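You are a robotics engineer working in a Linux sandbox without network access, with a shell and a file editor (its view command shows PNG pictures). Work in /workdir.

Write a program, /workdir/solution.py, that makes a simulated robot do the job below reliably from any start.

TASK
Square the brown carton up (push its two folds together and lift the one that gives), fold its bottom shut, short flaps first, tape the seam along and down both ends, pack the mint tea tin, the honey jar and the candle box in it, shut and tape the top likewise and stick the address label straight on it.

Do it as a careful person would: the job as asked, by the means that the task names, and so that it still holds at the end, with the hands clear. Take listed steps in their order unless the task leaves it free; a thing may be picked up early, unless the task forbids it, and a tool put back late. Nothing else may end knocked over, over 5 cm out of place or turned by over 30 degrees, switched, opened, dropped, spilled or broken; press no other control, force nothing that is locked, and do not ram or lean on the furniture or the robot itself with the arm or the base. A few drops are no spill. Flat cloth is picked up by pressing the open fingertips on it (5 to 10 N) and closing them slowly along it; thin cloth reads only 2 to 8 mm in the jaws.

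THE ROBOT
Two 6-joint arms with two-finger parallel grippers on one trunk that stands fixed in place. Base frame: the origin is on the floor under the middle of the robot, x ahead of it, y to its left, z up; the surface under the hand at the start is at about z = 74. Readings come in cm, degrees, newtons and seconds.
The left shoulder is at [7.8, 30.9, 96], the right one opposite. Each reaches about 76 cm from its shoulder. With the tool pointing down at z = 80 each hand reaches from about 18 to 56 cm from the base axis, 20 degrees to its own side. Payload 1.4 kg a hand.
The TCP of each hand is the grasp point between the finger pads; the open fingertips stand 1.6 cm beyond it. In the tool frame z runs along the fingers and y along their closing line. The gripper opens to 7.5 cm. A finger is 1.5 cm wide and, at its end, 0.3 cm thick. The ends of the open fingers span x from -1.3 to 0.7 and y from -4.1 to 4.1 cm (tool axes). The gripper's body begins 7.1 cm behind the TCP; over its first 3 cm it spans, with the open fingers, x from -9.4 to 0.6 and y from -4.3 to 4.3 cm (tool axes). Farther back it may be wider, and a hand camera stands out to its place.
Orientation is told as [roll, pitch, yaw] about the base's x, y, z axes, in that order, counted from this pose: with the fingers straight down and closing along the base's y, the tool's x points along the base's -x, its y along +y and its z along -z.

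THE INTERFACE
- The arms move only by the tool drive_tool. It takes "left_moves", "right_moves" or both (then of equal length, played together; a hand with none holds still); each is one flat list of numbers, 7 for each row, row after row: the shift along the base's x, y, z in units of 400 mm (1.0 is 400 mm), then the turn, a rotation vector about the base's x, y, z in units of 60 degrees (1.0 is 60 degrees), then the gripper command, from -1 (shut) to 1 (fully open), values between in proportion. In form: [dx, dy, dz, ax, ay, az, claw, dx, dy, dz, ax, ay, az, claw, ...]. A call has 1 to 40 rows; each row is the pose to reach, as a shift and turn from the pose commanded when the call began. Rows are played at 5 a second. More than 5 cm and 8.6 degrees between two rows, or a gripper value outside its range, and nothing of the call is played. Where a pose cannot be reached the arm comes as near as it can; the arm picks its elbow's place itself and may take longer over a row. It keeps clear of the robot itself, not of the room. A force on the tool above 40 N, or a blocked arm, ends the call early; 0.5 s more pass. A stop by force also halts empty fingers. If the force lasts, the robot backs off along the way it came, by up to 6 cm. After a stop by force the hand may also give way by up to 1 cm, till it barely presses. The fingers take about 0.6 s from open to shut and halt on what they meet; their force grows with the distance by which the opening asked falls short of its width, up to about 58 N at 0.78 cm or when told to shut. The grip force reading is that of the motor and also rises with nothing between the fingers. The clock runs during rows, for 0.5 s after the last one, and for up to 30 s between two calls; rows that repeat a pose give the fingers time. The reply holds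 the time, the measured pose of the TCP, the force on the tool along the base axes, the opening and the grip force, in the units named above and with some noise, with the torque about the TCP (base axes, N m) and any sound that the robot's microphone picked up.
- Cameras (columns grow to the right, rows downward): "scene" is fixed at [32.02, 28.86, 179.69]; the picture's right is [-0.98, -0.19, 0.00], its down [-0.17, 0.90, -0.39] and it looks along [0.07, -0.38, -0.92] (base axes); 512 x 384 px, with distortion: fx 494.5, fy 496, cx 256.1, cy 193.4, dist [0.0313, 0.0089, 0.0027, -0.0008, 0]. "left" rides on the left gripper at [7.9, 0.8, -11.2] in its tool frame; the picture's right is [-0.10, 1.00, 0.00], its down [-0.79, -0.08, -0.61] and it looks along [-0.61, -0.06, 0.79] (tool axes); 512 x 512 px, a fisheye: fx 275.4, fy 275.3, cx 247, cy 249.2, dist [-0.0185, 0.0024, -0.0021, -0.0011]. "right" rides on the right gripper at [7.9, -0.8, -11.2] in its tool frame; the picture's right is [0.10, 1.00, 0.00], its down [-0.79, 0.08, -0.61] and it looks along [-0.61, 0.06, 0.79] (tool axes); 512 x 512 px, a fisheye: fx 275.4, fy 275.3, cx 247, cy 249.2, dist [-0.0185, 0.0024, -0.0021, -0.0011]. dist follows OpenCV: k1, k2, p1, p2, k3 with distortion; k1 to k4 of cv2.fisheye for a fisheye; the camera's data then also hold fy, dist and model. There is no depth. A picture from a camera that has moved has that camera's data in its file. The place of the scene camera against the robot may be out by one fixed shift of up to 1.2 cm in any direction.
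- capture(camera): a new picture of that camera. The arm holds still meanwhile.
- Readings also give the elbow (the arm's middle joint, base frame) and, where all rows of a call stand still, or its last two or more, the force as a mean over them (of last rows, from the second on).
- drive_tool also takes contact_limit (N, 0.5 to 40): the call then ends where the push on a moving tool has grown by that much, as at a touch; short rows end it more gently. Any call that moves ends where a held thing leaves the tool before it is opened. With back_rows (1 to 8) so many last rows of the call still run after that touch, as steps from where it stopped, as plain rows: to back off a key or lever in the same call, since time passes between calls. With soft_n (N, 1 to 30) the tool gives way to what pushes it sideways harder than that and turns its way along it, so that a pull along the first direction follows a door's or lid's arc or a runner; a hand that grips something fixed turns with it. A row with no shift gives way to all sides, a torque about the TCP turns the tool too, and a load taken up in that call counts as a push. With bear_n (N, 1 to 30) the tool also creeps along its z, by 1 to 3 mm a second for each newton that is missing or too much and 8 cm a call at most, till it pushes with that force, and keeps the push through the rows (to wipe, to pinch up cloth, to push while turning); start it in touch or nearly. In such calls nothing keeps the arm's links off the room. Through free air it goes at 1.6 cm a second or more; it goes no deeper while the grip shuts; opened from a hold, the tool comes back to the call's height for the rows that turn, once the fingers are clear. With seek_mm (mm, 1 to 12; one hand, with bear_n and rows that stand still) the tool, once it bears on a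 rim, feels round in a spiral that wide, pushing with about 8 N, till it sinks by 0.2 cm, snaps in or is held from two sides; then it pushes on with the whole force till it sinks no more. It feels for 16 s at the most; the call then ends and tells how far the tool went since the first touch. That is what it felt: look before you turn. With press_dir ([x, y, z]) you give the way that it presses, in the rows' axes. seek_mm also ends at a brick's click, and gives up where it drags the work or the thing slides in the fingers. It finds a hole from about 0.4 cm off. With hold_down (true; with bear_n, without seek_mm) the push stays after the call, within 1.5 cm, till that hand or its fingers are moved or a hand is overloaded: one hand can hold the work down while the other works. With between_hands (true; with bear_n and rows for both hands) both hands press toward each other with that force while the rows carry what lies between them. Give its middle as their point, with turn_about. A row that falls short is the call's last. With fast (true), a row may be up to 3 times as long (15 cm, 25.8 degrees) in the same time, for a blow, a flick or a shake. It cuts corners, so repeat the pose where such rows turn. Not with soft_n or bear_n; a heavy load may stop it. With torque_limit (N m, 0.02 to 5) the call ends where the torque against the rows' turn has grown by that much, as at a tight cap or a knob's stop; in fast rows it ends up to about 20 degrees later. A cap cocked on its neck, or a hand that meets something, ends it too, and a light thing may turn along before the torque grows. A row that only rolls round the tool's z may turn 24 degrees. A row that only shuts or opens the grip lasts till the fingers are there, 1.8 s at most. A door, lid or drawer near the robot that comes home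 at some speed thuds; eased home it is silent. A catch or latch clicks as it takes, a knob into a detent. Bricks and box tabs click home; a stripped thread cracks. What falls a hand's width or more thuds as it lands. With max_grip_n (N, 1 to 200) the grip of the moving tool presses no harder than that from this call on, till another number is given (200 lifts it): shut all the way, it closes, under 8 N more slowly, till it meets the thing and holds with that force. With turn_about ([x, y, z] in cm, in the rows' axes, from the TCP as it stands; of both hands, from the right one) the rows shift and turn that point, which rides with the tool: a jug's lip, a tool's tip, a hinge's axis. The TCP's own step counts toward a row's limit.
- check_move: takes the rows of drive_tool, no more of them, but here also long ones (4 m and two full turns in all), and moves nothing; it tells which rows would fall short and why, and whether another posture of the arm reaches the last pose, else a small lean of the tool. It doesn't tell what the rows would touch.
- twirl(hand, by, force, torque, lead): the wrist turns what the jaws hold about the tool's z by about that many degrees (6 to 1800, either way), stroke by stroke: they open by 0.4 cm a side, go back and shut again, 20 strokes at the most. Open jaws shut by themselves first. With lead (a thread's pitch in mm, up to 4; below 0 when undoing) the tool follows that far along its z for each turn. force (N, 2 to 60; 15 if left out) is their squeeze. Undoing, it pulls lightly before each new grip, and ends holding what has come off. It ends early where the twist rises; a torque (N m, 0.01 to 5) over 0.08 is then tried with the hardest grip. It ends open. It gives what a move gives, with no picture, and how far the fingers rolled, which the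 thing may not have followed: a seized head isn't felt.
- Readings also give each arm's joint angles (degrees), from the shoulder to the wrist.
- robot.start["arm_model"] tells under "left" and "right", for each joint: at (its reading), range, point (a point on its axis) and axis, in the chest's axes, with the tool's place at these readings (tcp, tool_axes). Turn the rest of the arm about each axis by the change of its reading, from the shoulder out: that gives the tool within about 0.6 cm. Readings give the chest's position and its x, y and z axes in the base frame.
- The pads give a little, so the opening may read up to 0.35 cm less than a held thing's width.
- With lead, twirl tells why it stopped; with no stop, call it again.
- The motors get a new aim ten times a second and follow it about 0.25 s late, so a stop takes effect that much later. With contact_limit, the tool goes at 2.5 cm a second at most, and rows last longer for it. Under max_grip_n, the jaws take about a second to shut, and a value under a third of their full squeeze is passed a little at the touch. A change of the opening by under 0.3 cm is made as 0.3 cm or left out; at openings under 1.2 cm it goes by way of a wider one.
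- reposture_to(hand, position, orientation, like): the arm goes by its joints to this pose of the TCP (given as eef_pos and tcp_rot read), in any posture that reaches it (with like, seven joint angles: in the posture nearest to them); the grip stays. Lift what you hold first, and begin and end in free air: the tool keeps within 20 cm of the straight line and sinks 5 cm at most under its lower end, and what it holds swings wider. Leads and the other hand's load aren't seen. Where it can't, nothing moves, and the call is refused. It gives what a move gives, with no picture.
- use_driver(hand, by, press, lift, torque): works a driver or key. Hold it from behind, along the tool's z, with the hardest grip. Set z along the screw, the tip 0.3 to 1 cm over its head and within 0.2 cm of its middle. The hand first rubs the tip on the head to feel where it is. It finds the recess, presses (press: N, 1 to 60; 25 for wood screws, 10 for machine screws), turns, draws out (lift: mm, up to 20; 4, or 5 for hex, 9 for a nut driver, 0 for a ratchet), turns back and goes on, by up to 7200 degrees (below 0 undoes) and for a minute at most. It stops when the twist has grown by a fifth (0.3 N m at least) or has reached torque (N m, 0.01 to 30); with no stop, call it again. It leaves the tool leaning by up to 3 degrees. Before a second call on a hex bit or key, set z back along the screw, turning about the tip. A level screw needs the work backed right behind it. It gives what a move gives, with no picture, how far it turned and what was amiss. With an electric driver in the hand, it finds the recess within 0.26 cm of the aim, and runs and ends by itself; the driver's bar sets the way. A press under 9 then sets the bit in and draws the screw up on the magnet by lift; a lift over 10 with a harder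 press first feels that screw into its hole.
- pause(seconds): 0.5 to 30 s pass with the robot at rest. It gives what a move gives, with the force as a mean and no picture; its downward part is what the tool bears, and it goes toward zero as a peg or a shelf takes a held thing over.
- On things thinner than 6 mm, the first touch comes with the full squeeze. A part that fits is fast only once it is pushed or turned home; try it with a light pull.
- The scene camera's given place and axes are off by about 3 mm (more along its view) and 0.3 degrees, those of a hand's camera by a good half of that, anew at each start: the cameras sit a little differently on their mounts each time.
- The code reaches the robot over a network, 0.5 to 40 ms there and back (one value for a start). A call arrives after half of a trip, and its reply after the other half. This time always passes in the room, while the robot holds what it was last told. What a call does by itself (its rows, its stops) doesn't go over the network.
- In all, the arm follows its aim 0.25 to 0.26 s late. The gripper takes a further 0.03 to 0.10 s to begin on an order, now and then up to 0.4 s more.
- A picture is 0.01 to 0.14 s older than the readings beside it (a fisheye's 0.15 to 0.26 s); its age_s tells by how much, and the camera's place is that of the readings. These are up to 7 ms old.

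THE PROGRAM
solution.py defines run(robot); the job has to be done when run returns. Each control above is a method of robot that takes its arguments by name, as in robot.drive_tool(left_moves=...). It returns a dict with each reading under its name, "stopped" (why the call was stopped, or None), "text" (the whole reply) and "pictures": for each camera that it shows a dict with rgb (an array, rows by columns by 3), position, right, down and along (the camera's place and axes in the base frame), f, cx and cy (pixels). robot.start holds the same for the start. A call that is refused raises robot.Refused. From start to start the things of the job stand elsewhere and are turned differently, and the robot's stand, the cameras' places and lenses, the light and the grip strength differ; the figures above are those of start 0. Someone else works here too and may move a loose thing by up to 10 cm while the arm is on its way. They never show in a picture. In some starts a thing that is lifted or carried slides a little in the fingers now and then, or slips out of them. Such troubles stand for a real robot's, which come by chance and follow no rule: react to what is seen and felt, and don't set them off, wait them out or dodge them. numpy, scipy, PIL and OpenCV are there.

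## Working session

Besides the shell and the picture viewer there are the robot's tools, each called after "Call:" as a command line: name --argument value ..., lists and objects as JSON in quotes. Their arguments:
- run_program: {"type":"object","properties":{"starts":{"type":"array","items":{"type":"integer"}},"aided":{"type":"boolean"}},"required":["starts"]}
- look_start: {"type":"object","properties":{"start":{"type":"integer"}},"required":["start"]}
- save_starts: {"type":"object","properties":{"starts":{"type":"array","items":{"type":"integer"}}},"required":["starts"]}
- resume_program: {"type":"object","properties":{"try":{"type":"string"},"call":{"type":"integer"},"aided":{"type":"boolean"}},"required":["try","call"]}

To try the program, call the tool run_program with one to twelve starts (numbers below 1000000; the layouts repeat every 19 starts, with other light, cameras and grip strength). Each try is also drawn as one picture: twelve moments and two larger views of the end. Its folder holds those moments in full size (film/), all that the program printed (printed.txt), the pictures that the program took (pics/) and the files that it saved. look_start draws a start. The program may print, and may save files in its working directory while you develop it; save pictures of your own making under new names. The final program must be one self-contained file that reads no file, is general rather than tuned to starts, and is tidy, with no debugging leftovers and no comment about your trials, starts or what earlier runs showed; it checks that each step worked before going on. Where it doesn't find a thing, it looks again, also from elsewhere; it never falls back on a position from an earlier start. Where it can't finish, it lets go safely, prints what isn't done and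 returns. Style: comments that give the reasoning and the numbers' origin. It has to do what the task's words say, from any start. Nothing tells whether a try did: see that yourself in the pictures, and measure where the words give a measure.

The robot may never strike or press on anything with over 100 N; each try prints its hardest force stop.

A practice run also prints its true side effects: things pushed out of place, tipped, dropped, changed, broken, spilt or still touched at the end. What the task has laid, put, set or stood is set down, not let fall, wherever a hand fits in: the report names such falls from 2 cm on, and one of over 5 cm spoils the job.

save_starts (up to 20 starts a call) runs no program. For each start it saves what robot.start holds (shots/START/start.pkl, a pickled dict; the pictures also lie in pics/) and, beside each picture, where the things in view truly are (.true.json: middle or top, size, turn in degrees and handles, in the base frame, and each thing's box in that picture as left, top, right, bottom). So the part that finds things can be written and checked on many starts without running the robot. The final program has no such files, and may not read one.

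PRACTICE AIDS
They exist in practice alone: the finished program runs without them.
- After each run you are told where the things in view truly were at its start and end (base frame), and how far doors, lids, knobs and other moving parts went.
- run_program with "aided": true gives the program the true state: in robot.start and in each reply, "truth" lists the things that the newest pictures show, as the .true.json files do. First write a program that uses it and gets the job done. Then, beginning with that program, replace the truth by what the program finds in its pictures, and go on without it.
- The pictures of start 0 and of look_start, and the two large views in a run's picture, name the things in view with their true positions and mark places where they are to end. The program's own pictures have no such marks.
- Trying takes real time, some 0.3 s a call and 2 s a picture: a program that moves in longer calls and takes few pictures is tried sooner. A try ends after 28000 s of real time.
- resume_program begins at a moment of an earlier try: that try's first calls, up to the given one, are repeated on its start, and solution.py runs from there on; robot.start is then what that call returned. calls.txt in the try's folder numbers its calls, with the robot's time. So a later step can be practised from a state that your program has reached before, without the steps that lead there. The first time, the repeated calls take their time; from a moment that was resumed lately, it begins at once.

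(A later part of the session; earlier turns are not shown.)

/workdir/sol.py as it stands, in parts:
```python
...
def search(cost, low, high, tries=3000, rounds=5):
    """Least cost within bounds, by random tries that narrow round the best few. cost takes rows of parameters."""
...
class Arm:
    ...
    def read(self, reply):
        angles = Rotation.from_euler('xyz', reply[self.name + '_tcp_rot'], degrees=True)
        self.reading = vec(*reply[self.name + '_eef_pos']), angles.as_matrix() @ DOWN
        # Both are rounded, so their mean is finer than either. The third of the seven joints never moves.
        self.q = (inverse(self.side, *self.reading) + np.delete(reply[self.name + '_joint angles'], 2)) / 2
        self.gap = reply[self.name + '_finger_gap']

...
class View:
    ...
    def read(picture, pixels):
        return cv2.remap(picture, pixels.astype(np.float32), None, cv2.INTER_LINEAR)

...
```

```bash
cd /workdir && cat > op2.py <<'E'
import re, glob, sys, numpy as np
for f in sorted(sum((glob.glob(f'runs/{r}_*/out.txt') for r in sys.argv[1:]),[])):
    L=open(f,errors='ignore').read().split('MARK open')[0].split('\n'); out=[]; tips=''
    for i,l in enumerate(L):
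        if 'tips right' in l: tips=eval(l[l.index('['):])[1]
        if l.startswith('  level'):
            rest=[x for x in L[i+1:i+20] if x.startswith('[')]
            k=next(j for j in range(len(rest)) if len({x.split(' e ')[0].split(']')[1] for x in rest[j:j+5]})==1) if len(rest)>7 and 'RETRY a finger' not in ' '.join(L[i:i+8]) else None
            if k is None: out.append('slip'); continue
            th=[(re.search(r'th=(\d+)',x) or [0,'?'])[1] for x in rest[k:k+7]]
            m=re.findall(r'e (\S+) (\S+) (\S+) F (\S+) (\S+) (\S+)',rest[k+4])
            out.append(f"lv{l.split()[1]} {','.join(th)} F{m[0][4]},{m[1][4]} ez{m[0][2]},{m[1][2]}")
    print(f[5:-8].replace('start',''),' || '.join(out))
E
python3 op2.py 109 111 113 117
```

```text
109_0 lv-0.0 2,2,10,10,10,11,40 F-21,23 ez0.7,0.6
109_1 lv0.5 2,13,14,14,15,15,44 F-21,21 ez0.7,0.3
109_2 lv0.1 2,2,2,2,2,2,40 F-21,24 ez0.5,0.3
109_3 lv0.2 2,2,2,9,10,11,39 F-22,24 ez0.3,0.3
109_4 lv0.3 2,2,11,12,13,14,42 F-20,21 ez0.7,0.4
109_6 lv-0.0 2,2,2,2,2,2,2 F-22,19 ez0.6,0.5 || lv-0.0 2,2,10,10,11,12,40 F-22,21 ez0.8,0.5
109_7 lv-0.0 2,11,12,12,13,14,43 F-21,21 ez0.6,0.3
109_9 lv0.2 2,2,2,13,14,14,44 F-22,18 ez0.7,0.3
111_24 lv-0.1 2,2,2,2,12,12,42 F-21,21 ez0.9,0.6
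111_27 lv0.3 2,2,14,15,15,16,46 F-21,19 ez0.7,0.5
111_29 lv0.0 2,2,10,10,11,12,40 F-21,18 ez0.7,0.3
111_30 lv0.3 2,2,11,11,11,12,41 F-21,22 ez0.7,0.1
111_31 lv0.0 2,2,2,8,9,9,40 F-20,22 ez0.4,0.1
111_37 lv-0.9 2,2,2,8,9,10,38 F-22,22 ez0.5,0.3
113_38 lv-0.0 2,2,2,2,11,12,41 F-22,22 ez0.7,0.6
113_39 lv0.5 2,2,14,14,15,15,44 F-21,21 ez0.6,0.4
113_45 lv0.0 2,10,11,12,12,13,43 F-22,20 ez0.7,0.4
113_47 lv0.3 2,2,13,14,15,16,45 F-22,18 ez0.9,0.4
117_40 lv0.1 2,2,2,2,9,10,40 F-20,26 ez0.5,0.3
117_41 lv0.2 2,2,8,10,10,10,40 F-23,20 ez0.2,0.2
117_42 lv0.3 2,2,2,2,2,2,2 F-22,22 ez0.6,0.5 || lv0.1 2,9,10,10,11,12,41 F-24,24 ez0.8,0.5
117_44 lv0.1 2,2,2,2,2,2,2 F-22,16 ez0.4,0.5 || lv0.0 2,2,2,10,11,12,41 F-23,18 ez0.9,0.5
117_51 lv0.2 2,2,2,14,14,14,43 F-19,18 ez0.8,0.6
117_52 lv0.3 2,2,2,2,2,14,42 F-22,19 ez0.5,0.6
117_58 lv0.6 2,2,13,14,14,15,44 F-20,21 ez0.4,0.3
117_64 lv0.1 2,11,11,12,12,12,43 F-21,19 ez0.6,0.4
```

```bash
cd /workdir && ls && wc -l p/*.py && cat s1.py && cat build.py && cat ed.py
```

```text
a.txt
b.txt
ba.py
ba2.py
ba3.py
ba4.py
ba5.py
build.py
cal
cal.py
data.py
dd.sh
dry.py
e.py
e1.py
e2.py
e3.py
e4.py
ed.py
fake.py
fitf.py
fitm.py
fl2.py
fl_data.py
fl_test.py
flaps.pkl
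flcases.pkl
i_square_clasp.bak
last.sh
lay.py
lg.sh
lo.sh
lq.sh
lr.sh
mont.py
mv.py
mv2.py
op.py
op2.py
over.py
p
p_bak102
p_bak_ctx7
p_bak_ctx8
ph.sh
pics
plot.py
q1.py
q2.py
q3.py
q4.py
q5.py
runs
s1.py
short.sh
shots
sight.pkl
sight102.pkl
sk.sh
sl.sh
sm.sh
sol.py
solution.py
src
st.py
start0
statics.py
t.py
t1.py
t10.py
t11.py
t12.py
t13.py
t14.py
t2.py
t3.py
t4.py
t5.py
t6.py
t7.py
t8.py
t9.py
v
x1.py
x2.py
xw.py
zoom.py
   226 p/a_base.py
   270 p/b_robot.py
   315 p/c_plan.py
    92 p/d_calib.py
   174 p/e_things.py
   164 p/f_see.py
   168 p/g_bench.py
   121 p/h_gun.py
   409 p/i_square.py
   155 p/j_flaps.py
   253 p/k_tape.py
   117 p/l_pack.py
    89 p/m_label.py
   114 p/n_run.py
   105 p/z_dev.py
  2772 total
DSTEPS = dict(zip('aside open square bottom tape over spread tin jar candles top tape2 label press back'.split(), [*STEPS.values(), put_gun_back]))
def dev_steps(bench, first, last='back'):
    names = list(DSTEPS)
    for k in names[names.index(first):names.index(last) + 1]: attempt(bench, DSTEPS[k]); mark(bench, k)
    if last == 'back': withdraw(bench)
def dev_main(robot):
    bench = dev_survey(robot); mark(bench, 'survey'); dev_steps(bench, 'aside')
"""build.py [final | script.py]: joins the parts into solution.py (and sol.py, the dev build for offline tools)."""
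import glob, sys
parts = sorted(glob.glob('/workdir/p/[a-y]_*.py')); body = '\n\n'.join(open(f).read() for f in parts)
script = next((a for a in sys.argv[1:] if a.endswith('.py')), None)
dev = body + '\n\n' + open('/workdir/p/z_dev.py').read() + '\n' + (open(script).read() if script else '')
open('/workdir/sol.py', 'w').write(dev)
open('/workdir/solution.py', 'w').write(''.join(l for l in body.splitlines(True) if '# DEV' not in l) if 'final' in sys.argv else dev)
import os
def _p(path): return '/workdir/p/' + path if os.path.exists('/workdir/p/' + path) else '/workdir/' + path
def sub(path, a, b, count=1):
    path = _p(path); s = open(path).read(); assert a in s, (path, a[:80]); open(path, 'w').write(s.replace(a, b) if count == 0 else s.replace(a, b, count))
def cut(path, start, end, new):
    """replaces from the start marker up to (not including) the end marker; end None: to the file's end"""
    path = _p(path); s = open(path).read(); i = s.index(start); j = len(s) if end is None else s.index(end, i + 1)
    open(path, 'w').write(s[:i] + new + s[j:])
```

```bash
cd /workdir && cat p/i_square.py
```

```text
# ---------------------------------------------------------------- squaring the carton up

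def part_way(carton, change, share):
    """The carton when this share of a change to its fields is made."""
    return replace(carton, **{name: getattr(carton, name) * (1 - share) + to * share for name, to in change.items()})


def flat_place(bench):
    """Where the flat carton leaves room for a leaning hand at each fold, and far enough out to be taken by a flap."""
    flat = bench.carton
    outline = rectangle(0, 0, 0, LENGTH + WIDTH, HEIGHT + 2 * FLAP, 4)[:, 0]
    hands = grid([-26.5, -23, 21], [-6, -2, 2, 6], [5])
    wish = (np.clip(flat.x, 39, 43), np.clip(flat.y, -26, -20), np.clip(flat.yaw, -90, -78))
    gun = bench.things.pop(GUN.name)
    place = bench.best_place(flat, wish, (2, 4, 6), np.vstack([balls(outline, 1.5), balls(hands, 3.5)]))
    bench.note(gun)
    return place


def fold_points(carton, skew):
    """Fingertip points: at the lower left crease, and beside the upper right one when the walls stand at this angle.

    The flat carton gives at 15 to 25 N if the right finger bears on the upper board of its fold. On the lower one it locks.
    """
    R = rz(carton.yaw)
    crease = vec(carton.x, carton.y, TABLE) + R @ X * (LENGTH - WIDTH * cos(carton.skew)) / 2
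    height = WIDTH * sin(skew) - np.interp(skew, (FLAT, 30), (0.4, 1.7))
    return crease + R @ vec(-LENGTH - 0.25, 0, 0.1), crease + R @ vec(0.45 + WIDTH * cos(skew), 0, height)


def open_carton(bench):
    """Slides the carton into the open between the fingers, pushes its folds together and lifts the right one."""
    enough = 45 - 3 * bench.failures
    if bench.carton.skew > enough or not bench.carton.lying:
        return
    rig, left, right = bench.rig, bench.left, bench.right
    place, force = flat_place(bench), min(27 + 2 * bench.failures, 31)
    # The stages, at keys 0 to 2: as it lies, at its new place, and open as far as the left finger lets it.
    start = bench.carton.skew if bench.carton.skew > 10 else FLAT
    skews = (start, start, 102)

    def state(key):
        return part_way(bench.carton, dict(x=place.x, y=place.y, yaw=place.yaw), min(key, 1))

    def rotations(most, *leans):
        """The fingers' flat side toward the fold, with a lean from leans[key] across it, and at most this one along it."""
        def choose(key):
            along, out, flip = grid(np.linspace(-1, 1, 13) * (most if key == 1 else 30), leans[key], (0, 180)).T
            return rz(state(key).yaw) @ rx(along) @ ry(out) @ rz(90 + flip) @ DOWN
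        return choose

    # The left finger leans out of the rising wall's way. The right one stands upright: its wedge then meets the upper board.
    choices = {left: rotations(10, (-4, -10, -16, -22, -28), (-30,), (-39,)), right: rotations(30, (-4, 1), (1,), (6,))}
    paths = {arm: lambda key, i=i: fold_points(state(key), np.interp(key, range(3), skews))[i] for i, arm in ((1, right), (0, left))}
    things = Space(BODY + boxes_of(bench.others('carton')), [TABLE_TOP])
    poses, level = {}, {left: 0, right: 0}

    def pose(arm, key, out=0.0, up=0.0, squeeze=0.0):
        p, R = poses[arm](key)
        inward = rz(state(key).yaw) @ X * arm.side
        # The left finger is kept on the table, or it rides up over the thin fold.
        return p - inward * out + Z * (up + level[arm]), R, inward * squeeze + (inward * 2 - Z * (2 + squeeze / 10)) * (arm is left and up == 0)

    def hover(_):
        poses.update(plan_tips(rig, paths, range(3), lambda arm, key: things, choices, stiff=6))
        return {arm: pose(arm, 0, out=1, up=6)[:2] for arm in paths}

    def go(keys, squeezes, **options):
        rig.follow({arm: [pose(arm, key, squeeze=push) for key, push in np.broadcast(keys, squeezes)] for arm in paths}, **options)

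    def swing(*angles):
        """The squeeze that holds the carton open falls as it opens, as in a toggle. Returns how much closer the fingers have come than planned."""
        angles = np.concatenate([np.linspace(a, b, 2 + int(abs(b - a) / 3)) for a, b in zip(angles, angles[1:])])
        keys = np.interp(angles, skews[1:], (1, 2))
        go(keys, np.interp(angles, (10, 14, 22, 30, 45, 60, 72), (force, force - 3, 17, 11, 6, 3.5, 2)) if start == FLAT else 3)
        return slack()

    def slack():
        print('  slack', '%.1f' % ((left.lag - right.lag) @ rz(place.yaw) @ X))  # DEV
        return (left.lag - right.lag) @ rz(place.yaw) @ X

    bench.approach('carton', hover, gap=0)
    rig.follow({arm: [pose(arm, 0, out=1, up=1.5), pose(arm, 0, out=1, up=0.2), pose(arm, 0, out=1)] for arm in paths})
    if start == FLAT:
        # The fold is only 0.8 cm thick, so the right finger feels for the table. After a failure it stays lower.
        rig.move(right, (*pose(right, 0, out=1, up=-0.5)[:2], -3 * Z), hold=3)
        level[right] = np.clip(right.lag[2], -0.7, 0.7) - 0.3 * (bench.failures % 2)
        print('  level %.1f' % right.lag[2])  # DEV
    for keys in ((0, 0, 0), np.linspace(0, 1, 9)):
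        go(keys, 5 if start == FLAT else 2, step=0.6)
        if slack() > 3:
            raise Trouble("a finger slipped off the carton's fold")
    opened = replace(bench.note(place), skew=50).slid(WIDTH / 2 * (cos(50) - cos(start)))
    bench.doubts = [opened]
    if start == FLAT:
        # The right fold is raised a little, so that it is free to give while the squeeze grows.
        go(np.interp((FLAT, FLAT, 5, 7.5, 10), skews[1:], (1, 2)), (8, 11, 14, 14, 14))
        for push in np.linspace(17, force, 5):
            go(np.interp([10], skews[1:], (1, 2)), push, hold=2)
    # Where the carton has only tilted up, flat as it was, the fingers stay too far apart.
    if swing(max(start, 10), max(start, 45)) < -1.2:
        go(np.linspace(1.4, 1, 12), 6)
        rig.follow({arm: [pose(arm, 1, out=2, up=1)] for arm in paths})
        raise Trouble('the carton does not open')
    swing(45, skews[2])
    rig.robot.pause(seconds=8)
    # The right finger may have slid over the upper fold, so it stays high until it is past it.
    high, last = np.interp((62, 44), skews[1:], (1, 2))
    go(np.linspace(2, high, 9), 0)
    rig.follow({left: [pose(left, last), pose(left, last, out=1.5, up=1.5)], right: [pose(right, high, out=5, up=0.5), pose(right, last, out=1.5)]})
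    park(rig, left, bench.space('carton').plus(opened.boxes()))
    # Right before the shoulder its flap is hard to reach, so it is pushed into the room that the left hand has left.
    room = [box_distance(opened.slid(-far).edges()[0], things.things).min() for far in range(25)]
    far = next(far for far in range(25) if opened.slid(-far).y > -21 or room[far] < min(3.5, room[0] - 0.5) or far == 24)
    bench.doubts = [opened.slid(-far)]
    rig.move(right, pose(right, last, out=-far), pose(right, last, out=3 - far))
    if bench.settle_doubt(skew=14).skew < enough:
        raise Trouble('the carton does not stay open')


def pinch(carton, name, x, bend=0, back=0):
    """A pose with a flap between the jaws, or that far back from there, the hand bent against the flap by this angle.

    x: offset along the hinge, the hand's turn in the flap's plane, a half turn about the fingers, and the grip's depth.
    """
    hinge, out, _ = carton.flap(name, getattr(carton, name))
    _, up, fold = carton.flap(name, getattr(carton, name) + bend)
    along = np.cross(fold, up)
    R = np.stack([along, fold, up], -1) @ ry(x[..., 1]) @ rz(180 * (x[..., 2] > 0)) @ DOWN
    return hinge + along * x[..., :1] + out * (FLAP - x[..., 3:4]) + unit(out + 2 * up) * back, R


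def cramp(x):
    """The cost of a pinch in which the flap's edge comes near the gripper's body, 7.1 cm behind the pads, or the camera."""
    R = ry(x[:, 1]) @ rz(180 * (x[:, 2] > 0)) @ DOWN
    points = point_of(x[:, 0], 0, -x[:, 3]) + np.array([R @ vec(-9.4, 0, -7.1), R @ vec(-4.5, 0, -7.1), R @ vec(8.6, 0, -12.1)])
    room = box_distance(points, [box((0, 0, -FLAP), (LENGTH, LENGTH, 2 * FLAP))]).T - (0, 0, 2)
    return 30 * np.maximum(1.2 - room.min(1), 0) ** 2


def take_flaps(rig, poses):
    """Shuts the jaws of each arm on a flap. poses(back): {arm: pose}."""
    rig.follow({arm: [poses(6)[arm], pose] for arm, pose in poses(0).items()})
    if max(norm(arm.lag) for arm in poses(0)) > 1.8:
        raise Trouble("a finger met the edge of the carton's flap")
    for arm in poses(0):
        arm.grip = 0
    rig.follow({arm: [pose] for arm, pose in poses(0).items()}, hold=6, max_grip_n=30)
    if not all(0.15 < arm.gap < 1 for arm in poses(0)):
        raise Trouble("the fingers missed the carton's flap")


class FlapGrips:
    """Each hand holds one of two opposite flaps. Their moves are told as changes to the carton's fields."""

    def __init__(self, bench, names, farthest, last):
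        """Takes the flaps. farthest: the largest change that the hands will have to make. last: where they will let go."""
        self.bench, self.rig, self.last, self.plans = bench, bench.rig, last, {}
        self.names = dict(zip(self.rig.arms, names if names == SHORT else names[::-1]))
        carton = bench.approach('carton', lambda carton: self.plan(carton, replace(carton, **farthest)), gap=4.5, skew=4)
        take_flaps(self.rig, lambda back: self.poses(carton, back))

    def pose(self, arm, carton, x, back):
        """x[4]: how far the hand leans outward at least, which keeps the two apart while the carton is still narrow."""
        name = self.names[arm]
        return pinch(carton, name, x, np.clip(-x[..., 4] - getattr(carton, name), -20, 0), back)

    def poses(self, carton, back=0):
        return {arm: self.pose(arm, carton, x, back) for arm, x in self.plans.items()}

    def plan(self, carton, farthest):
        self.plans.clear()
        for arm in self.rig.arms * 2:
            other, reach = self.rig.other(arm), 7 if self.names[arm] in LONG else 4

            def cost(x):
                total = norm(x[:, [0, 1, 4]] / (3, 20, 8)) ** 2 + 3 * (3.5 - x[:, 3]) + cramp(x)
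                # A flap that cannot give way blocks the jaws' rack, which crosses the gap 5.3 cm behind the pads.
                total += 30 * np.maximum(x[:, 3] + 0.6 - 5.3 * cos(x[:, 1]), 0) ** 2
                for now, back in ((carton, 0), (carton, 6), (farthest, 0), (replace(carton, **self.last), 6)):
                    loose = [now.boxes()[4 + (SHORT + LONG).index(name)] for name in SHORT + LONG if name not in self.names.values()]
                    space = self.bench.space('carton').plus(work=loose)
                    if other in self.plans:
                        space = space.beside(other, other.solve(*self.pose(other, now, self.plans[other], back))[0], 4.5)
                    total = posture_cost(arm, *self.pose(arm, now, x, back), 4.5, space, total, 1.5, 200)
                return total

            self.plans[arm], least = search(cost, (-reach, -55, -1, 2.2, 0), (reach, 55, 1, 3.5, 20), 800, 3)
            cost(self.plans[arm][None]); print('  hand pair', arm.name, self.plans[arm], '%.0f' % least)  # DEV
        return self.poses(carton, 6)

    def go(self, change, **options):
        """The flaps swing round their hinges, so the way is taken in steps of a few degrees."""
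        carton = self.bench.carton
        count = 1 + int(max(abs(to - getattr(carton, name)) for name, to in change.items()) / 6)
        way = [self.poses(part_way(carton, change, share)) for share in np.arange(1, count + 1) / count]
        self.rig.follow({arm: [poses[arm] for poses in way] for arm in self.plans}, **options)
        self.bench.note(replace(carton, **change))

    def let_go(self):
        """Waits until the creases have set, and eases the flaps back to where they will stay."""
        self.rig.robot.pause(seconds=7)
        for arm in self.rig.arms:
            arm.trim = np.zeros(6)
        self.go(self.last)
        for arm in self.rig.arms:
            arm.grip = 3.5
        self.go(self.last, hold=3)
        self.rig.follow({arm: [pose] for arm, pose in self.poses(self.bench.carton, 6).items()}, step=1.5)


def shear(bench, held):
    """Each hand takes a long flap of the standing carton, and they move past each other till the walls meet at this angle.

    The flaps are bent outward meanwhile, which clears the way for the short ones.
    """
    grips = FlapGrips(bench, LONG, dict(skew=held, near=-55, far=-55), dict(skew=90, near=-20, far=-20))
    bench.doubts = [replace(bench.carton, skew=skew, near=-20, far=-20) for skew in np.linspace(90, bench.carton.skew, 3)]
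    grips.go(dict(near=-20, far=-20))
    grips.go(dict(skew=held), hold=6, steer=bench.rig.arms)
    grips.go(dict(near=-55, far=-55), hold=3)
    grips.go(dict(near=-5, far=-5))
    grips.let_go()
    return bench.settle_doubt(skew=14)


def set_square(bench):
    """Card springs back by a third, so the creases have to be held at about 140 degrees to stay square."""
    held = 142
    for _ in range(4):
        if abs(bench.carton.skew - 90) < 4:
            return
        before = bench.carton.skew
        skew = shear(bench, held if before < 90 else 65).skew
        held = min(held + (90 - skew) / 0.62, 155)
    raise Trouble('the carton does not stay square')


# ---------------------------------------------------------------- moving it and turning it over

def stands_at(carton, place, slack=2.5):
    """slack: in cm, and in two degrees."""
    return not carton.lying and max(norm((carton.x - place.x, carton.y - place.y)), abs(carton.yaw - place.yaw) / 2) < slack


def slide(bench, place, slack=2.5):
    """Slides the standing carton to this place. Fingertips slip on its walls, so two opposite corners sit in the open jaws."""
    rig, aim, gap, plans = bench.rig, dict(x=place.x, y=place.y, yaw=place.yaw), 4.5, {}
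    # Squeezed across its corners, a carton with no tape on it would go out of square.
    squeeze = 6 if bench.carton.under else 1

    def corner(arm, carton):
        middle, half, _ = carton.wall(arm.name)
        return middle + half * arm.side + 2 * Z

    def straddle(arm, carton, x, off=0):
        """x: the hand's turn from the line that halves the corner, its roll, its lean and a half turn about the fingers."""
        halving = carton.R @ rz(45 - 90 * arm.side)
        # A right angle lies on the half circle over the two fingertips. Board and fingers take up 0.8 cm.
        middle = rz(-x[..., 0])[..., 0] * gap / 2 * cos(x[..., 1:2]) - X * (0.8 + off)
        R = rz(x[..., 0]) @ rx(x[..., 1]) @ ry(-x[..., 2]) @ rz(180 * (x[..., 3] > 0)) @ DOWN
        return tip_at(corner(arm, carton) + middle @ halving.T, halving @ R)

    def hover(carton):
        def cost(arm, x):
            total = norm(x[:, :2] / (12, 25)) ** 2
            for now in carton, replace(carton, **aim):
                for off in 0, 3.5:
                    total = posture_cost(arm, *straddle(arm, now, x, off), gap, bench.space('carton').plus(work=now.boxes()), total, 1.5)
            return total

        plans.update(best_hand([arm], cost, (-22, -35, 15, -1), (22, 35, 85, 1), "take the carton's corner") for arm in rig.arms)
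        return {arm: straddle(arm, carton, x, 3.5) for arm, x in plans.items()}

    def go(carton, holds):
        """The table's friction holds the soft arms back. In line with the two, only the lag that they share is due to it."""
        along = unit(corner(rig.right, carton) - corner(rig.left, carton))
        rig.follow({arm: [(*straddle(arm, carton, x), (along * arm.side * squeeze + making_up[arm]) * hold) for hold in holds]
                    for arm, x in plans.items()}, step=0.7)
        across, shared = np.cross(Z, along), (rig.left.lag + rig.right.lag) @ along / 2
        for arm in rig.arms:
            making_up[arm] = making_up[arm] - along * shared - across * (arm.lag @ across)
            if norm(arm.lag) > 4:
                raise Trouble("a hand slipped off the carton's corner")

    for tries_left in (2, 1, 0):
        if stands_at(bench.carton, place, slack if tries_left else slack + 1.2):
            return
        if not tries_left:
            raise Trouble('the carton has not come to its place')
        start, making_up = bench.approach('carton', hover, gap), dict.fromkeys(rig.arms, NO_FORCE)
        end = replace(start, **aim)
        for arm in rig.arms:
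            rig.settle(arm)
        go(start, np.linspace(0, 1, 6))
        for share in *np.linspace(0, 1, 3 + int(max(norm(corner(arm, end) - corner(arm, start)) for arm in rig.arms) / 2))[1:], 1, 1:
            # With both fingers on the carton the robot may take it for held, and then for lost.
            with suppress(Lost):
                go(bench.note(part_way(start, aim, share)), [1])
        with suppress(Lost):
            go(end, np.linspace(1, 0, 6))
        for arm in rig.arms:
            arm.grip = gap + 1
        rig.follow({arm: [straddle(arm, end, x), straddle(arm, end, x, 3.5)] for arm, x in plans.items()})
        bench.look(end, *rig.arms, aim=True)
        print('  SLIDE err', fmt([getattr(bench.carton, k) - to for k, to in aim.items()]), *[x.round() for x in plans.values()], flaps_text())  # DEV


def carry(bench, place, arms):
    """Takes the carton by its far long flap, the upper one as it lies, and stands it at this place with that end up.

    The hand keeps its hold; returns a function that lets go.
    """
    rig, plan = bench.rig, []

    def state(carton, x, share):
        """x[4] and x[5]: the flap's bend as the carton lies and as it stands, which spares the wrist its extremes."""
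        bent = replace(carton, far=-x[..., 4]) if carton.lying else carton
        return part_way(bent, dict(x=place.x, y=place.y, yaw=place.yaw, lying=0, far=x[..., 5] if carton.lying else carton.far), share)

    def pose(carton, x, share, back=0):
        if share:
            return pinch(state(carton, x, share), 'far', x, 0, back)
        return pinch(carton, 'far', x, state(carton, x, 0).far - carton.far, back)

    def hover(carton):
        def cost(arm, x):
            space = bench.space('carton').beside(rig.other(arm))
            # Held beside its centre of mass, the carton would turn in the jaws.
            total = norm((x[:, [0, 1, 4, 5]] - (WIDTH / 2 * cos(carton.skew), 0, 0, 0)) / (2, 25, 14, 6)) ** 2 + 2 * (3.5 - x[:, 3]) + cramp(x)
            for share, up, back in (0, 0, 0), (0, 0, 6), (1, 0, 0), (1, 0, 6), (0.25, 4, 0), (0.5, 4, 0), (0.75, 4, 0), (1, 4, 0):
                p, R = pose(carton, x, share, back)
                work = () if up else state(carton, x[0], share).boxes()[:7]
                total = posture_cost(arm, p + up * carton.lying * Z, R, 4, space.plus(work=work), total, 1.5)
            return total

        plan[:] = arm, x = best_hand(arms, cost, (-6, -50, -1, 2.4, 5, 0), (7, 50, 1, 3.5, 48, 15), 'take the carton by its flap')
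        return {arm: pose(carton, x, 0, 6)}

    def let_go():
        rig.jaws(arm, 3)
        rig.move(arm, pose(carton, x, 1, 6), step=1.5)

    for arm in rig.arms:
        park(rig, arm, bench.space())
    carton = bench.approach('carton', hover, gap=6)
    arm, x = plan
    take_flaps(rig, lambda back: {arm: pose(carton, x, 0, back)})
    bench.doubts = [carton] if carton.lying else []
    bench.note(replace(state(carton, x, 1), far=0 if carton.lying else carton.far))
    way = [pose(carton, x, share) for share in np.linspace(0.01, 1, 10)]
    rig.move(arm, *[(p + Z * min(4, 2 + i) * carton.lying, R) for i, (p, R) in enumerate(way)], step=1.5)
    rig.settle(arm)
    # Jaws that shut at an angle to the flap hold it about a centimetre nearer to its edge.
    rig.move(arm, raised(way[-1], 1.2 * carton.lying), step=0.6, hold=2)
    return let_go


def stand_up(bench, place, slack=2.5):
    if not stands_at(bench.carton, place, slack):
        carry(bench, place, bench.rig.arms)()
        if bench.look(bench.carton, *bench.rig.arms, aim=True, skew=8).lying:
            raise Trouble('the carton does not stand')


def tip_over(bench):
    """Tips the carton off its open flaps and onto its far wall, by pressing on its taped bottom near that edge.

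    At 30 degrees or a little more the flaps slip back on the table, so it lies down almost in place.
    """
    rig, arm, plan = bench.rig, bench.right, []

    def press(carton, x, angle, slip=0):
        """x: the hand's outward lean at the start and 11 cm farther out, its lean along the edge and a half turn.

        slip: how far the flaps have come back. The hand's narrow side faces the rising bottom.
        """
        lever = rx(-angle) @ vec(0, -2, HEIGHT + FLAP + 0.1)
        lean = x[..., 0] + (x[..., 1] - x[..., 0]) * (lever[1] + 2 - slip) / 11
        R = carton.R @ rx(lean) @ rz(180 * (x[..., 3] > 0)) @ ry(x[..., 2]) @ DOWN
        return *tip_at(carton.at(*lever + (0, WIDTH / 2 + 0.2 - slip, -HEIGHT / 2 - FLAP)), R), -5 * carton.R @ unit(lever)

    def hover(carton):
        def cost(_, x):
            space, total = bench.space('carton').beside(bench.left), norm(x[:, :3] / (15, 8, 15)) ** 2
            for angle, slip, up in (42, 0, 0), (0, 0, 0), (0, 0, 3), (52, 8, 0), (52, 8, 6):
                pose = raised(press(carton, x, angle, slip), up)
                total = posture_cost(arm, *pose, 0, space.plus(work=() if angle else carton.boxes()), total, 1.5, keep=100)
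            return total

        plan[:] = best_hand([arm], cost, (-10, -10, -30, -1), (30, 45, 10, 1), 'tip the carton over')[1:]
        return {arm: raised(press(carton, *plan, 0), 3)}

    park(rig, bench.left, bench.space())
    carton = bench.approach('carton', hover, gap=0)
    rig.move(arm, raised(press(carton, *plan, 0), 2))
    rig.settle(arm)
    # Once it lies, the open end counts as the upper one.
    bench.doubts = [Carton(*carton.at(0, 8, 0)[:2], carton.yaw, under=90, lying=1)]
    rig.move(arm, press(carton, *plan, 0)[:2], *[press(carton, *plan, angle) for angle in (0, 0, 0, *range(18))])
    borne = arm.lag[2]
    for angle in range(18, 43, 3):
        rig.move(arm, press(carton, *plan, angle))
        print('  tip', angle, fmt(arm.lag @ carton.R))  # DEV
        if arm.lag[2] < borne - 1.5:
            break
    rig.move(arm, press(carton, *plan, 52, 8)[:2], raised(press(carton, *plan, 52, 8), 6), step=0.6)
    if not bench.settle_doubt(skew=6).lying:
        raise Trouble('the carton does not tip over')
```

```bash
cd /workdir && cat p/n_run.py && cat p/z_dev.py
```

```text
# ---------------------------------------------------------------- the job

def bottom_place(bench):
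    # There has to be room for the carton to be sheared both ways, and behind it for a hand and for it to be tipped over.
    room = [grid([-15, 15], [-5, 5], [3, 20]), grid([-11, -4, 4, 11], [14], [0.1]), grid([-11, -4, 4, 11], [19], [13])]
    return work_place(bench, Carton(0, 0, 0), balls(np.vstack(room), 2))


def top_place(bench):
    room = rectangle(0, 0, 15, LENGTH + 8, WIDTH + 8, 4)[:, 0]
    return work_place(bench, Carton(0, 0, 0, under=90), balls(room, 4))


def square_up(bench):
    open_carton(bench)
    stand_up(bench, bottom_place(bench))
    set_square(bench)


def fold_short_bottom_flaps(bench):
    """They are bent far into the carton, so that they stay level and the long ones can pass over them."""
    bend_until(bench, SHORT, 156, lambda angles: angles >= 87)
    return carry(bench, bottom_place(bench), [bench.left])


def fold_bottom(bench):
    if bench.carton.lying:
        square_up(bench)
    fold_shut(bench, fold_short_bottom_flaps)


def turn_over(bench):
    if not bench.carton.under:
        slide(bench, bottom_place(bench))
        tip_over(bench)
    stand_up(bench, packing_place(bench, bench.left))


def fold_top(bench):
    # From here on the fingers bear on the flaps over the goods, and need not keep clear of those.
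    bench.note(replace(inspect(bench, (), *bench.rig.arms), contents=()))
    fold_shut(bench, fold_short_top_flaps)


def put_gun_back(bench):
    move_gun(bench, bench.homes[GUN.name])


STEPS = {'make room beside the carton': lambda bench: lay_gun_aside(bench, flat_place(bench)),
         'open the carton': open_carton,
         'square it up': square_up,
         'fold its bottom': fold_bottom,
         'tape its bottom': lambda bench: tape_seam(bench, bottom_place(bench)),
         'turn it over': turn_over,
         'spread its top flaps': spread_flaps,
         **{f'pack the {good.name}': lambda bench, name=good.name: pack(bench, name) for good in GOODS},
         'fold the top': fold_top,
         'tape the top': lambda bench: tape_seam(bench, top_place(bench)),
         'lay the label on': lay_label,
         'press the label down': press_label}


def survey(robot):
    """Calibrates the arms and finds all things. If one is missing, it looks again from other sides."""
    rig = Rig(robot)
    cameras = calibration_views(rig)
    fit_rig(rig, cameras)
    for way in (Z, Z - 0.4 * X, Z + 0.4 * Y):
        bench = Bench(rig)
        try:
            cameras += bench.survey_pictures(way)
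            bench.find_all(cameras)
            return bench
        except Trouble as trouble:
            print('  !! SURVEY', trouble)  # DEV
            last = trouble
    raise last


def attempt(bench, step):
    """Runs a step. Each step starts from what it sees, so after a failure it can be run again."""
    for bench.failures in range(5):
        try:
            if bench.failures:
                withdraw(bench)
            if bench.doubts:
                bench.settle_doubt(skew=8)
            if bench.failures and not bench.carton.lying and not bench.carton.taped:
                inspect(bench, LONG + SHORT, *bench.rig.arms)
            return step(bench)
        except Trouble as trouble:
            print('  !! RETRY', trouble, [f.name for f in traceback.extract_tb(trouble.__traceback__)][1:])  # DEV
            last = trouble
    with suppress(Trouble):
        withdraw(bench)
    raise last


def run(robot):
    try:
        bench = survey(robot)
    except Trouble as trouble:
        print(f'Nothing is done: {trouble}.')
        return
    # The gun goes back even if the parcel could not be finished.
    for steps in STEPS, {'put the tape gun back': put_gun_back}:
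        for number, step in enumerate(steps.values()):
            try:
                attempt(bench, step)
            except Trouble as trouble:
                print(f'Not done: {", ".join(list(steps)[number:])}. Reason: {trouble}.')
                break
    with suppress(Trouble):
        withdraw(bench)
# ---------------------------------------------------------------- DEV ONLY
import re, pickle, sys, time, contextlib, traceback, os
np.set_printoptions(precision=1, suppress=True, linewidth=200)
class Dev:
    n = 0; truth = {}; fresh = {}; pics = []; calls = 0; reply = {'text': ''}
def note_truth(reply):
    Dev.fresh = {t['name'].replace('brown carton ', ''): t for t in reply.get('truth', [])}; Dev.truth.update(Dev.fresh)
def fmt(v, d=1): return ' '.join(f'{x:.{d}f}' for x in v)
def flaps_text():
    T = Dev.fresh; sh = lambda k: ''.join(w[0].upper() if w == 'back' else w[0] for w in k.split()[:2])
    out = [f"{sh(k)}={t['now']:.0f}" for k, t in sorted(T.items(), key=lambda k: k[0].split()[1:]) if 'now' in t and 'flap' in k and abs(t['now']) > 1.5 and not ('bottom' in k and abs(t['now'] - 90) < 0.5)]
    for k in ('left wall', 'right wall', 'back wall'):
        if k in T: out.append('th=%.0f' % (T[k]['now'] if k[0] != 'b' else 180 - T[k]['now'])); break
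    if 'brown carton' in T: t = T['brown carton']; out.append(f"{fmt(t['centre'])} y{t['yaw']:.0f} t{t['tilt']}")
    return ' '.join(out)
class Spy:
    def __init__(s, robot): Dev.last = robot.start; s.r = robot; s.start = robot.start; s.Refused = robot.Refused; note_truth(robot.start)
    def __getattr__(s, k):
        def call(**kw):
            r = getattr(s.r, k)(**kw); Dev.n += 1
            if k != 'check_move': note_truth(r); Dev.reply = r
            if k == 'drive_tool': Dev.last = r
            return r
        return call
_drive, _capture = Rig.drive, Rig.capture
def drive(self, part, options):
    try: _drive(self, part, options)
    except Unreachable as e: Dev.reply = dict(Dev.last, text='', stopped='UNREACHABLE ' + re.sub(r'(, \d+)+|; another.*', '', str(e))); raise
    finally:
        extra = [l for l in Dev.reply['text'].split('\n') if not l.startswith(('clock', 'left_', 'right_', 'chest', 'left joints', 'right joints'))]
        print(f'[{Dev.n}]', ' | '.join(f"{a.name[0]} {fmt(a.goal[0] + a.goal[1] @ TIP)} e {fmt(a.lag)} F {fmt(Dev.reply[a.name + '_force'], 0)}" + (f' gap {a.gap}' if abs(a.gap - a.grip) > 0.15 else '') for a in part[0]), '|', flaps_text(), *(['!!', Dev.reply['stopped'], *extra] if extra or Dev.reply['stopped'] else []))
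def capture(self, name):
    c = _capture(self, name); c.truth = dict(Dev.truth); c.fresh = set(Dev.fresh); c.n = Dev.n; Dev.pics.append(c); return c
Rig.drive, Rig.capture = drive, capture
class Pickler(pickle.Pickler):
    def persistent_id(s, o):
        if isinstance(o, Spy): return 'robot'
        if isinstance(o, type) and o.__name__ in globals() and globals()[o.__name__] is o and o.__module__ == __name__: return 'class:' + o.__name__
def save(obj, path):
    with open(path, 'wb') as f: Pickler(f).dump(obj)
def load(path, robot=None):
    with open(path, 'rb') as f:
        u = pickle.Unpickler(f); u.persistent_load = lambda k: robot if k == 'robot' else globals()[k[6:]]; return u.load()
def resume(robot, pattern):
    import glob
    def off(f):
        b = load(f, robot)[0]; return sum(norm(a.reading[0] - robot.start[a.name + '_eef_pos']) for a in b.rig.arms)
    f = min(glob.glob('/workdir/runs/' + pattern), key=off); print('RESUME', f, off(f)); bench, Dev.n, Dev.truth = load(f, robot); Dev.start = int(re.search(r'start(\d+)', f)[1])
    if not hasattr(bench, 'gun_place'): bench.gun_place = bench.things['tape gun']
    return bench
TRUE = {'mint tea tin': ('mint tea tin', 0, 90), 'honey jar': ('honey jar', 0, 1e-3), 'candle box': ('candle box', 0, 180), 'tray': ('gift tray', 0, 180), 'label': ('address label', 90, 360), 'label on the carton': ('address label', 90, 180), 'tape gun': ('red tape gun', 0, 360)}
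def true_carton(T):
    for a, b in (('left wall', 'right wall'), ('brown carton', 'back wall')):
        if a in T and b in T and 'brown carton' in T: return (vec(*T[a]['centre']) + T[b]['centre']) / 2, T['brown carton']['yaw']
def error_of(t, T):
    if t.name == 'carton':
        c = true_carton(T)
        if c: return vec(*(t.at() - c[0]), wrap(t.yaw - c[1], 180))
    elif t.name in TRUE and TRUE[t.name][0] in T:
        k, dy, period = TRUE[t.name]; return vec(t.x - T[k]['centre'][0], t.y - T[k]['centre'][1], 0, wrap(t.yaw - T[k]['yaw'] - dy, period))
def report(bench, model, found, score, fits):
    e = error_of(found, Dev.truth); g = getattr(bench, 'gauge', 0)
    print('  LOOK', found.name, fmt((found.x, found.y, found.yaw)), ('skew %.0f' % found.skew if found.name == 'carton' else ''), 'moved', fmt((found.x - model.x, found.y - model.y, found.yaw - model.yaw)), 'score %.2f' % score, *['(%.2f)' % f[1] for f in fits[1:]], 'err', '?' if e is None else fmt(e - g))
    for c in Dev.pics[-len(bench.views):]: c.found = found
def mark(bench, name):
    views, bench.views = bench.views, []; save((bench, Dev.n, Dev.truth), f'state_{name}.pkl'); bench.views = views
    print('MARK', name, 'call', Dev.n, 'cpu %.0f' % time.process_time(), 'clock', Dev.reply.get('clock') if isinstance(Dev.reply, dict) else '')
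def dev_survey(robot):
    bench = survey(robot)
    E = {k: error_of(t, Dev.truth) for k, t in bench.things.items()}; E = {k: e for k, e in E.items() if e is not None}
    bench.gauge = np.median(list(E.values()), 0) * (1, 1, 0, 0) if E else 0
    print('gauge', bench.gauge, *[f'| {k[:3]} {fmt(e - bench.gauge)}' for k, e in E.items()])
    return bench
def run(robot):
    t = time.time()
    with open('out.txt', 'w', buffering=1) as f, contextlib.redirect_stdout(f):
        try: dev_main(Spy(robot))
        except Exception: traceback.print_exc(file=f); sys.stderr.write('EXC\n')
    for c in Dev.pics: c.rgb = c.mask = None
    save(Dev.pics, 'pics.pkl'); print('wall', round(time.time() - t), 'cpu', round(time.process_time()))
def true_roller(bench):
    T = Dev.fresh; g = T.get('red tape gun'); c = bench.carton
    pair = next(((a, b) for a, b in (('left wall', 'right wall'), ('brown carton', 'back wall')) if a in T and b in T), None)
    if g is None or 'brown carton' not in T: return None
    R = rz(c.yaw + wrap(T['brown carton']['yaw'] - c.yaw, 180))
    if pair: mid = (vec(*T[pair[0]]['centre']) + T[pair[1]]['centre']) / 2
    else: d = vec(*T['brown carton']['centre']); s = np.sign((c.at() - d) @ R[:, 1]); mid = d + R @ vec(0.35, 7.63 * s, 0)
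    G = bench.right.pose[1] @ WORK_GRIPS[c.under][1].T; a = unit(vec(*g['centre']) - g['handles'][0]); b = G @ unit(vec(9.36, 1.75, 0))
    return (vec(*g['centre']) + turned(np.degrees(np.cross(b, a))) @ G @ vec(14, -4.9, 0) - mid) @ R
def show_roller(stroke, want, press, pull):
    bench = stroke.bench; t = true_roller(bench); G = bench.carton.R.T @ bench.right.pose[1] @ WORK_GRIPS[bench.carton.under][1].T
    h = ' '.join(l[7:] for l in Dev.reply['text'].split('\n') if l.startswith('heard'))
    print(f'<{Dev.n}>', fmt(want[::2]), 'F', fmt((press, pull)), '| is', fmt(stroke.roller), 'L%.0f' % np.degrees(np.arctan2(-G[2, 0], G[0, 0])), 'a%.1f' % stroke.aside, '| T', '?' if t is None else fmt(t), h)
_play = Rig.play
def trace(rows=3, every=0, cams=('scene',)):
    """plays in short calls, with pictures"""
    def play(self, all_rows, **o):
        n = len(next(iter(all_rows.values())))
        if not rows or len(all_rows) < Dev.trace_arms: return _play(self, all_rows, **o)
        for k, i in enumerate(range(0, n, rows)):
            _play(self, {a: own[i:i + rows] for a, own in all_rows.items()}, **o)
            if every and k % every == 0:
                for c in cams: self.capture(c)
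    Rig.play = play
Dev.trace_arms = 2
```

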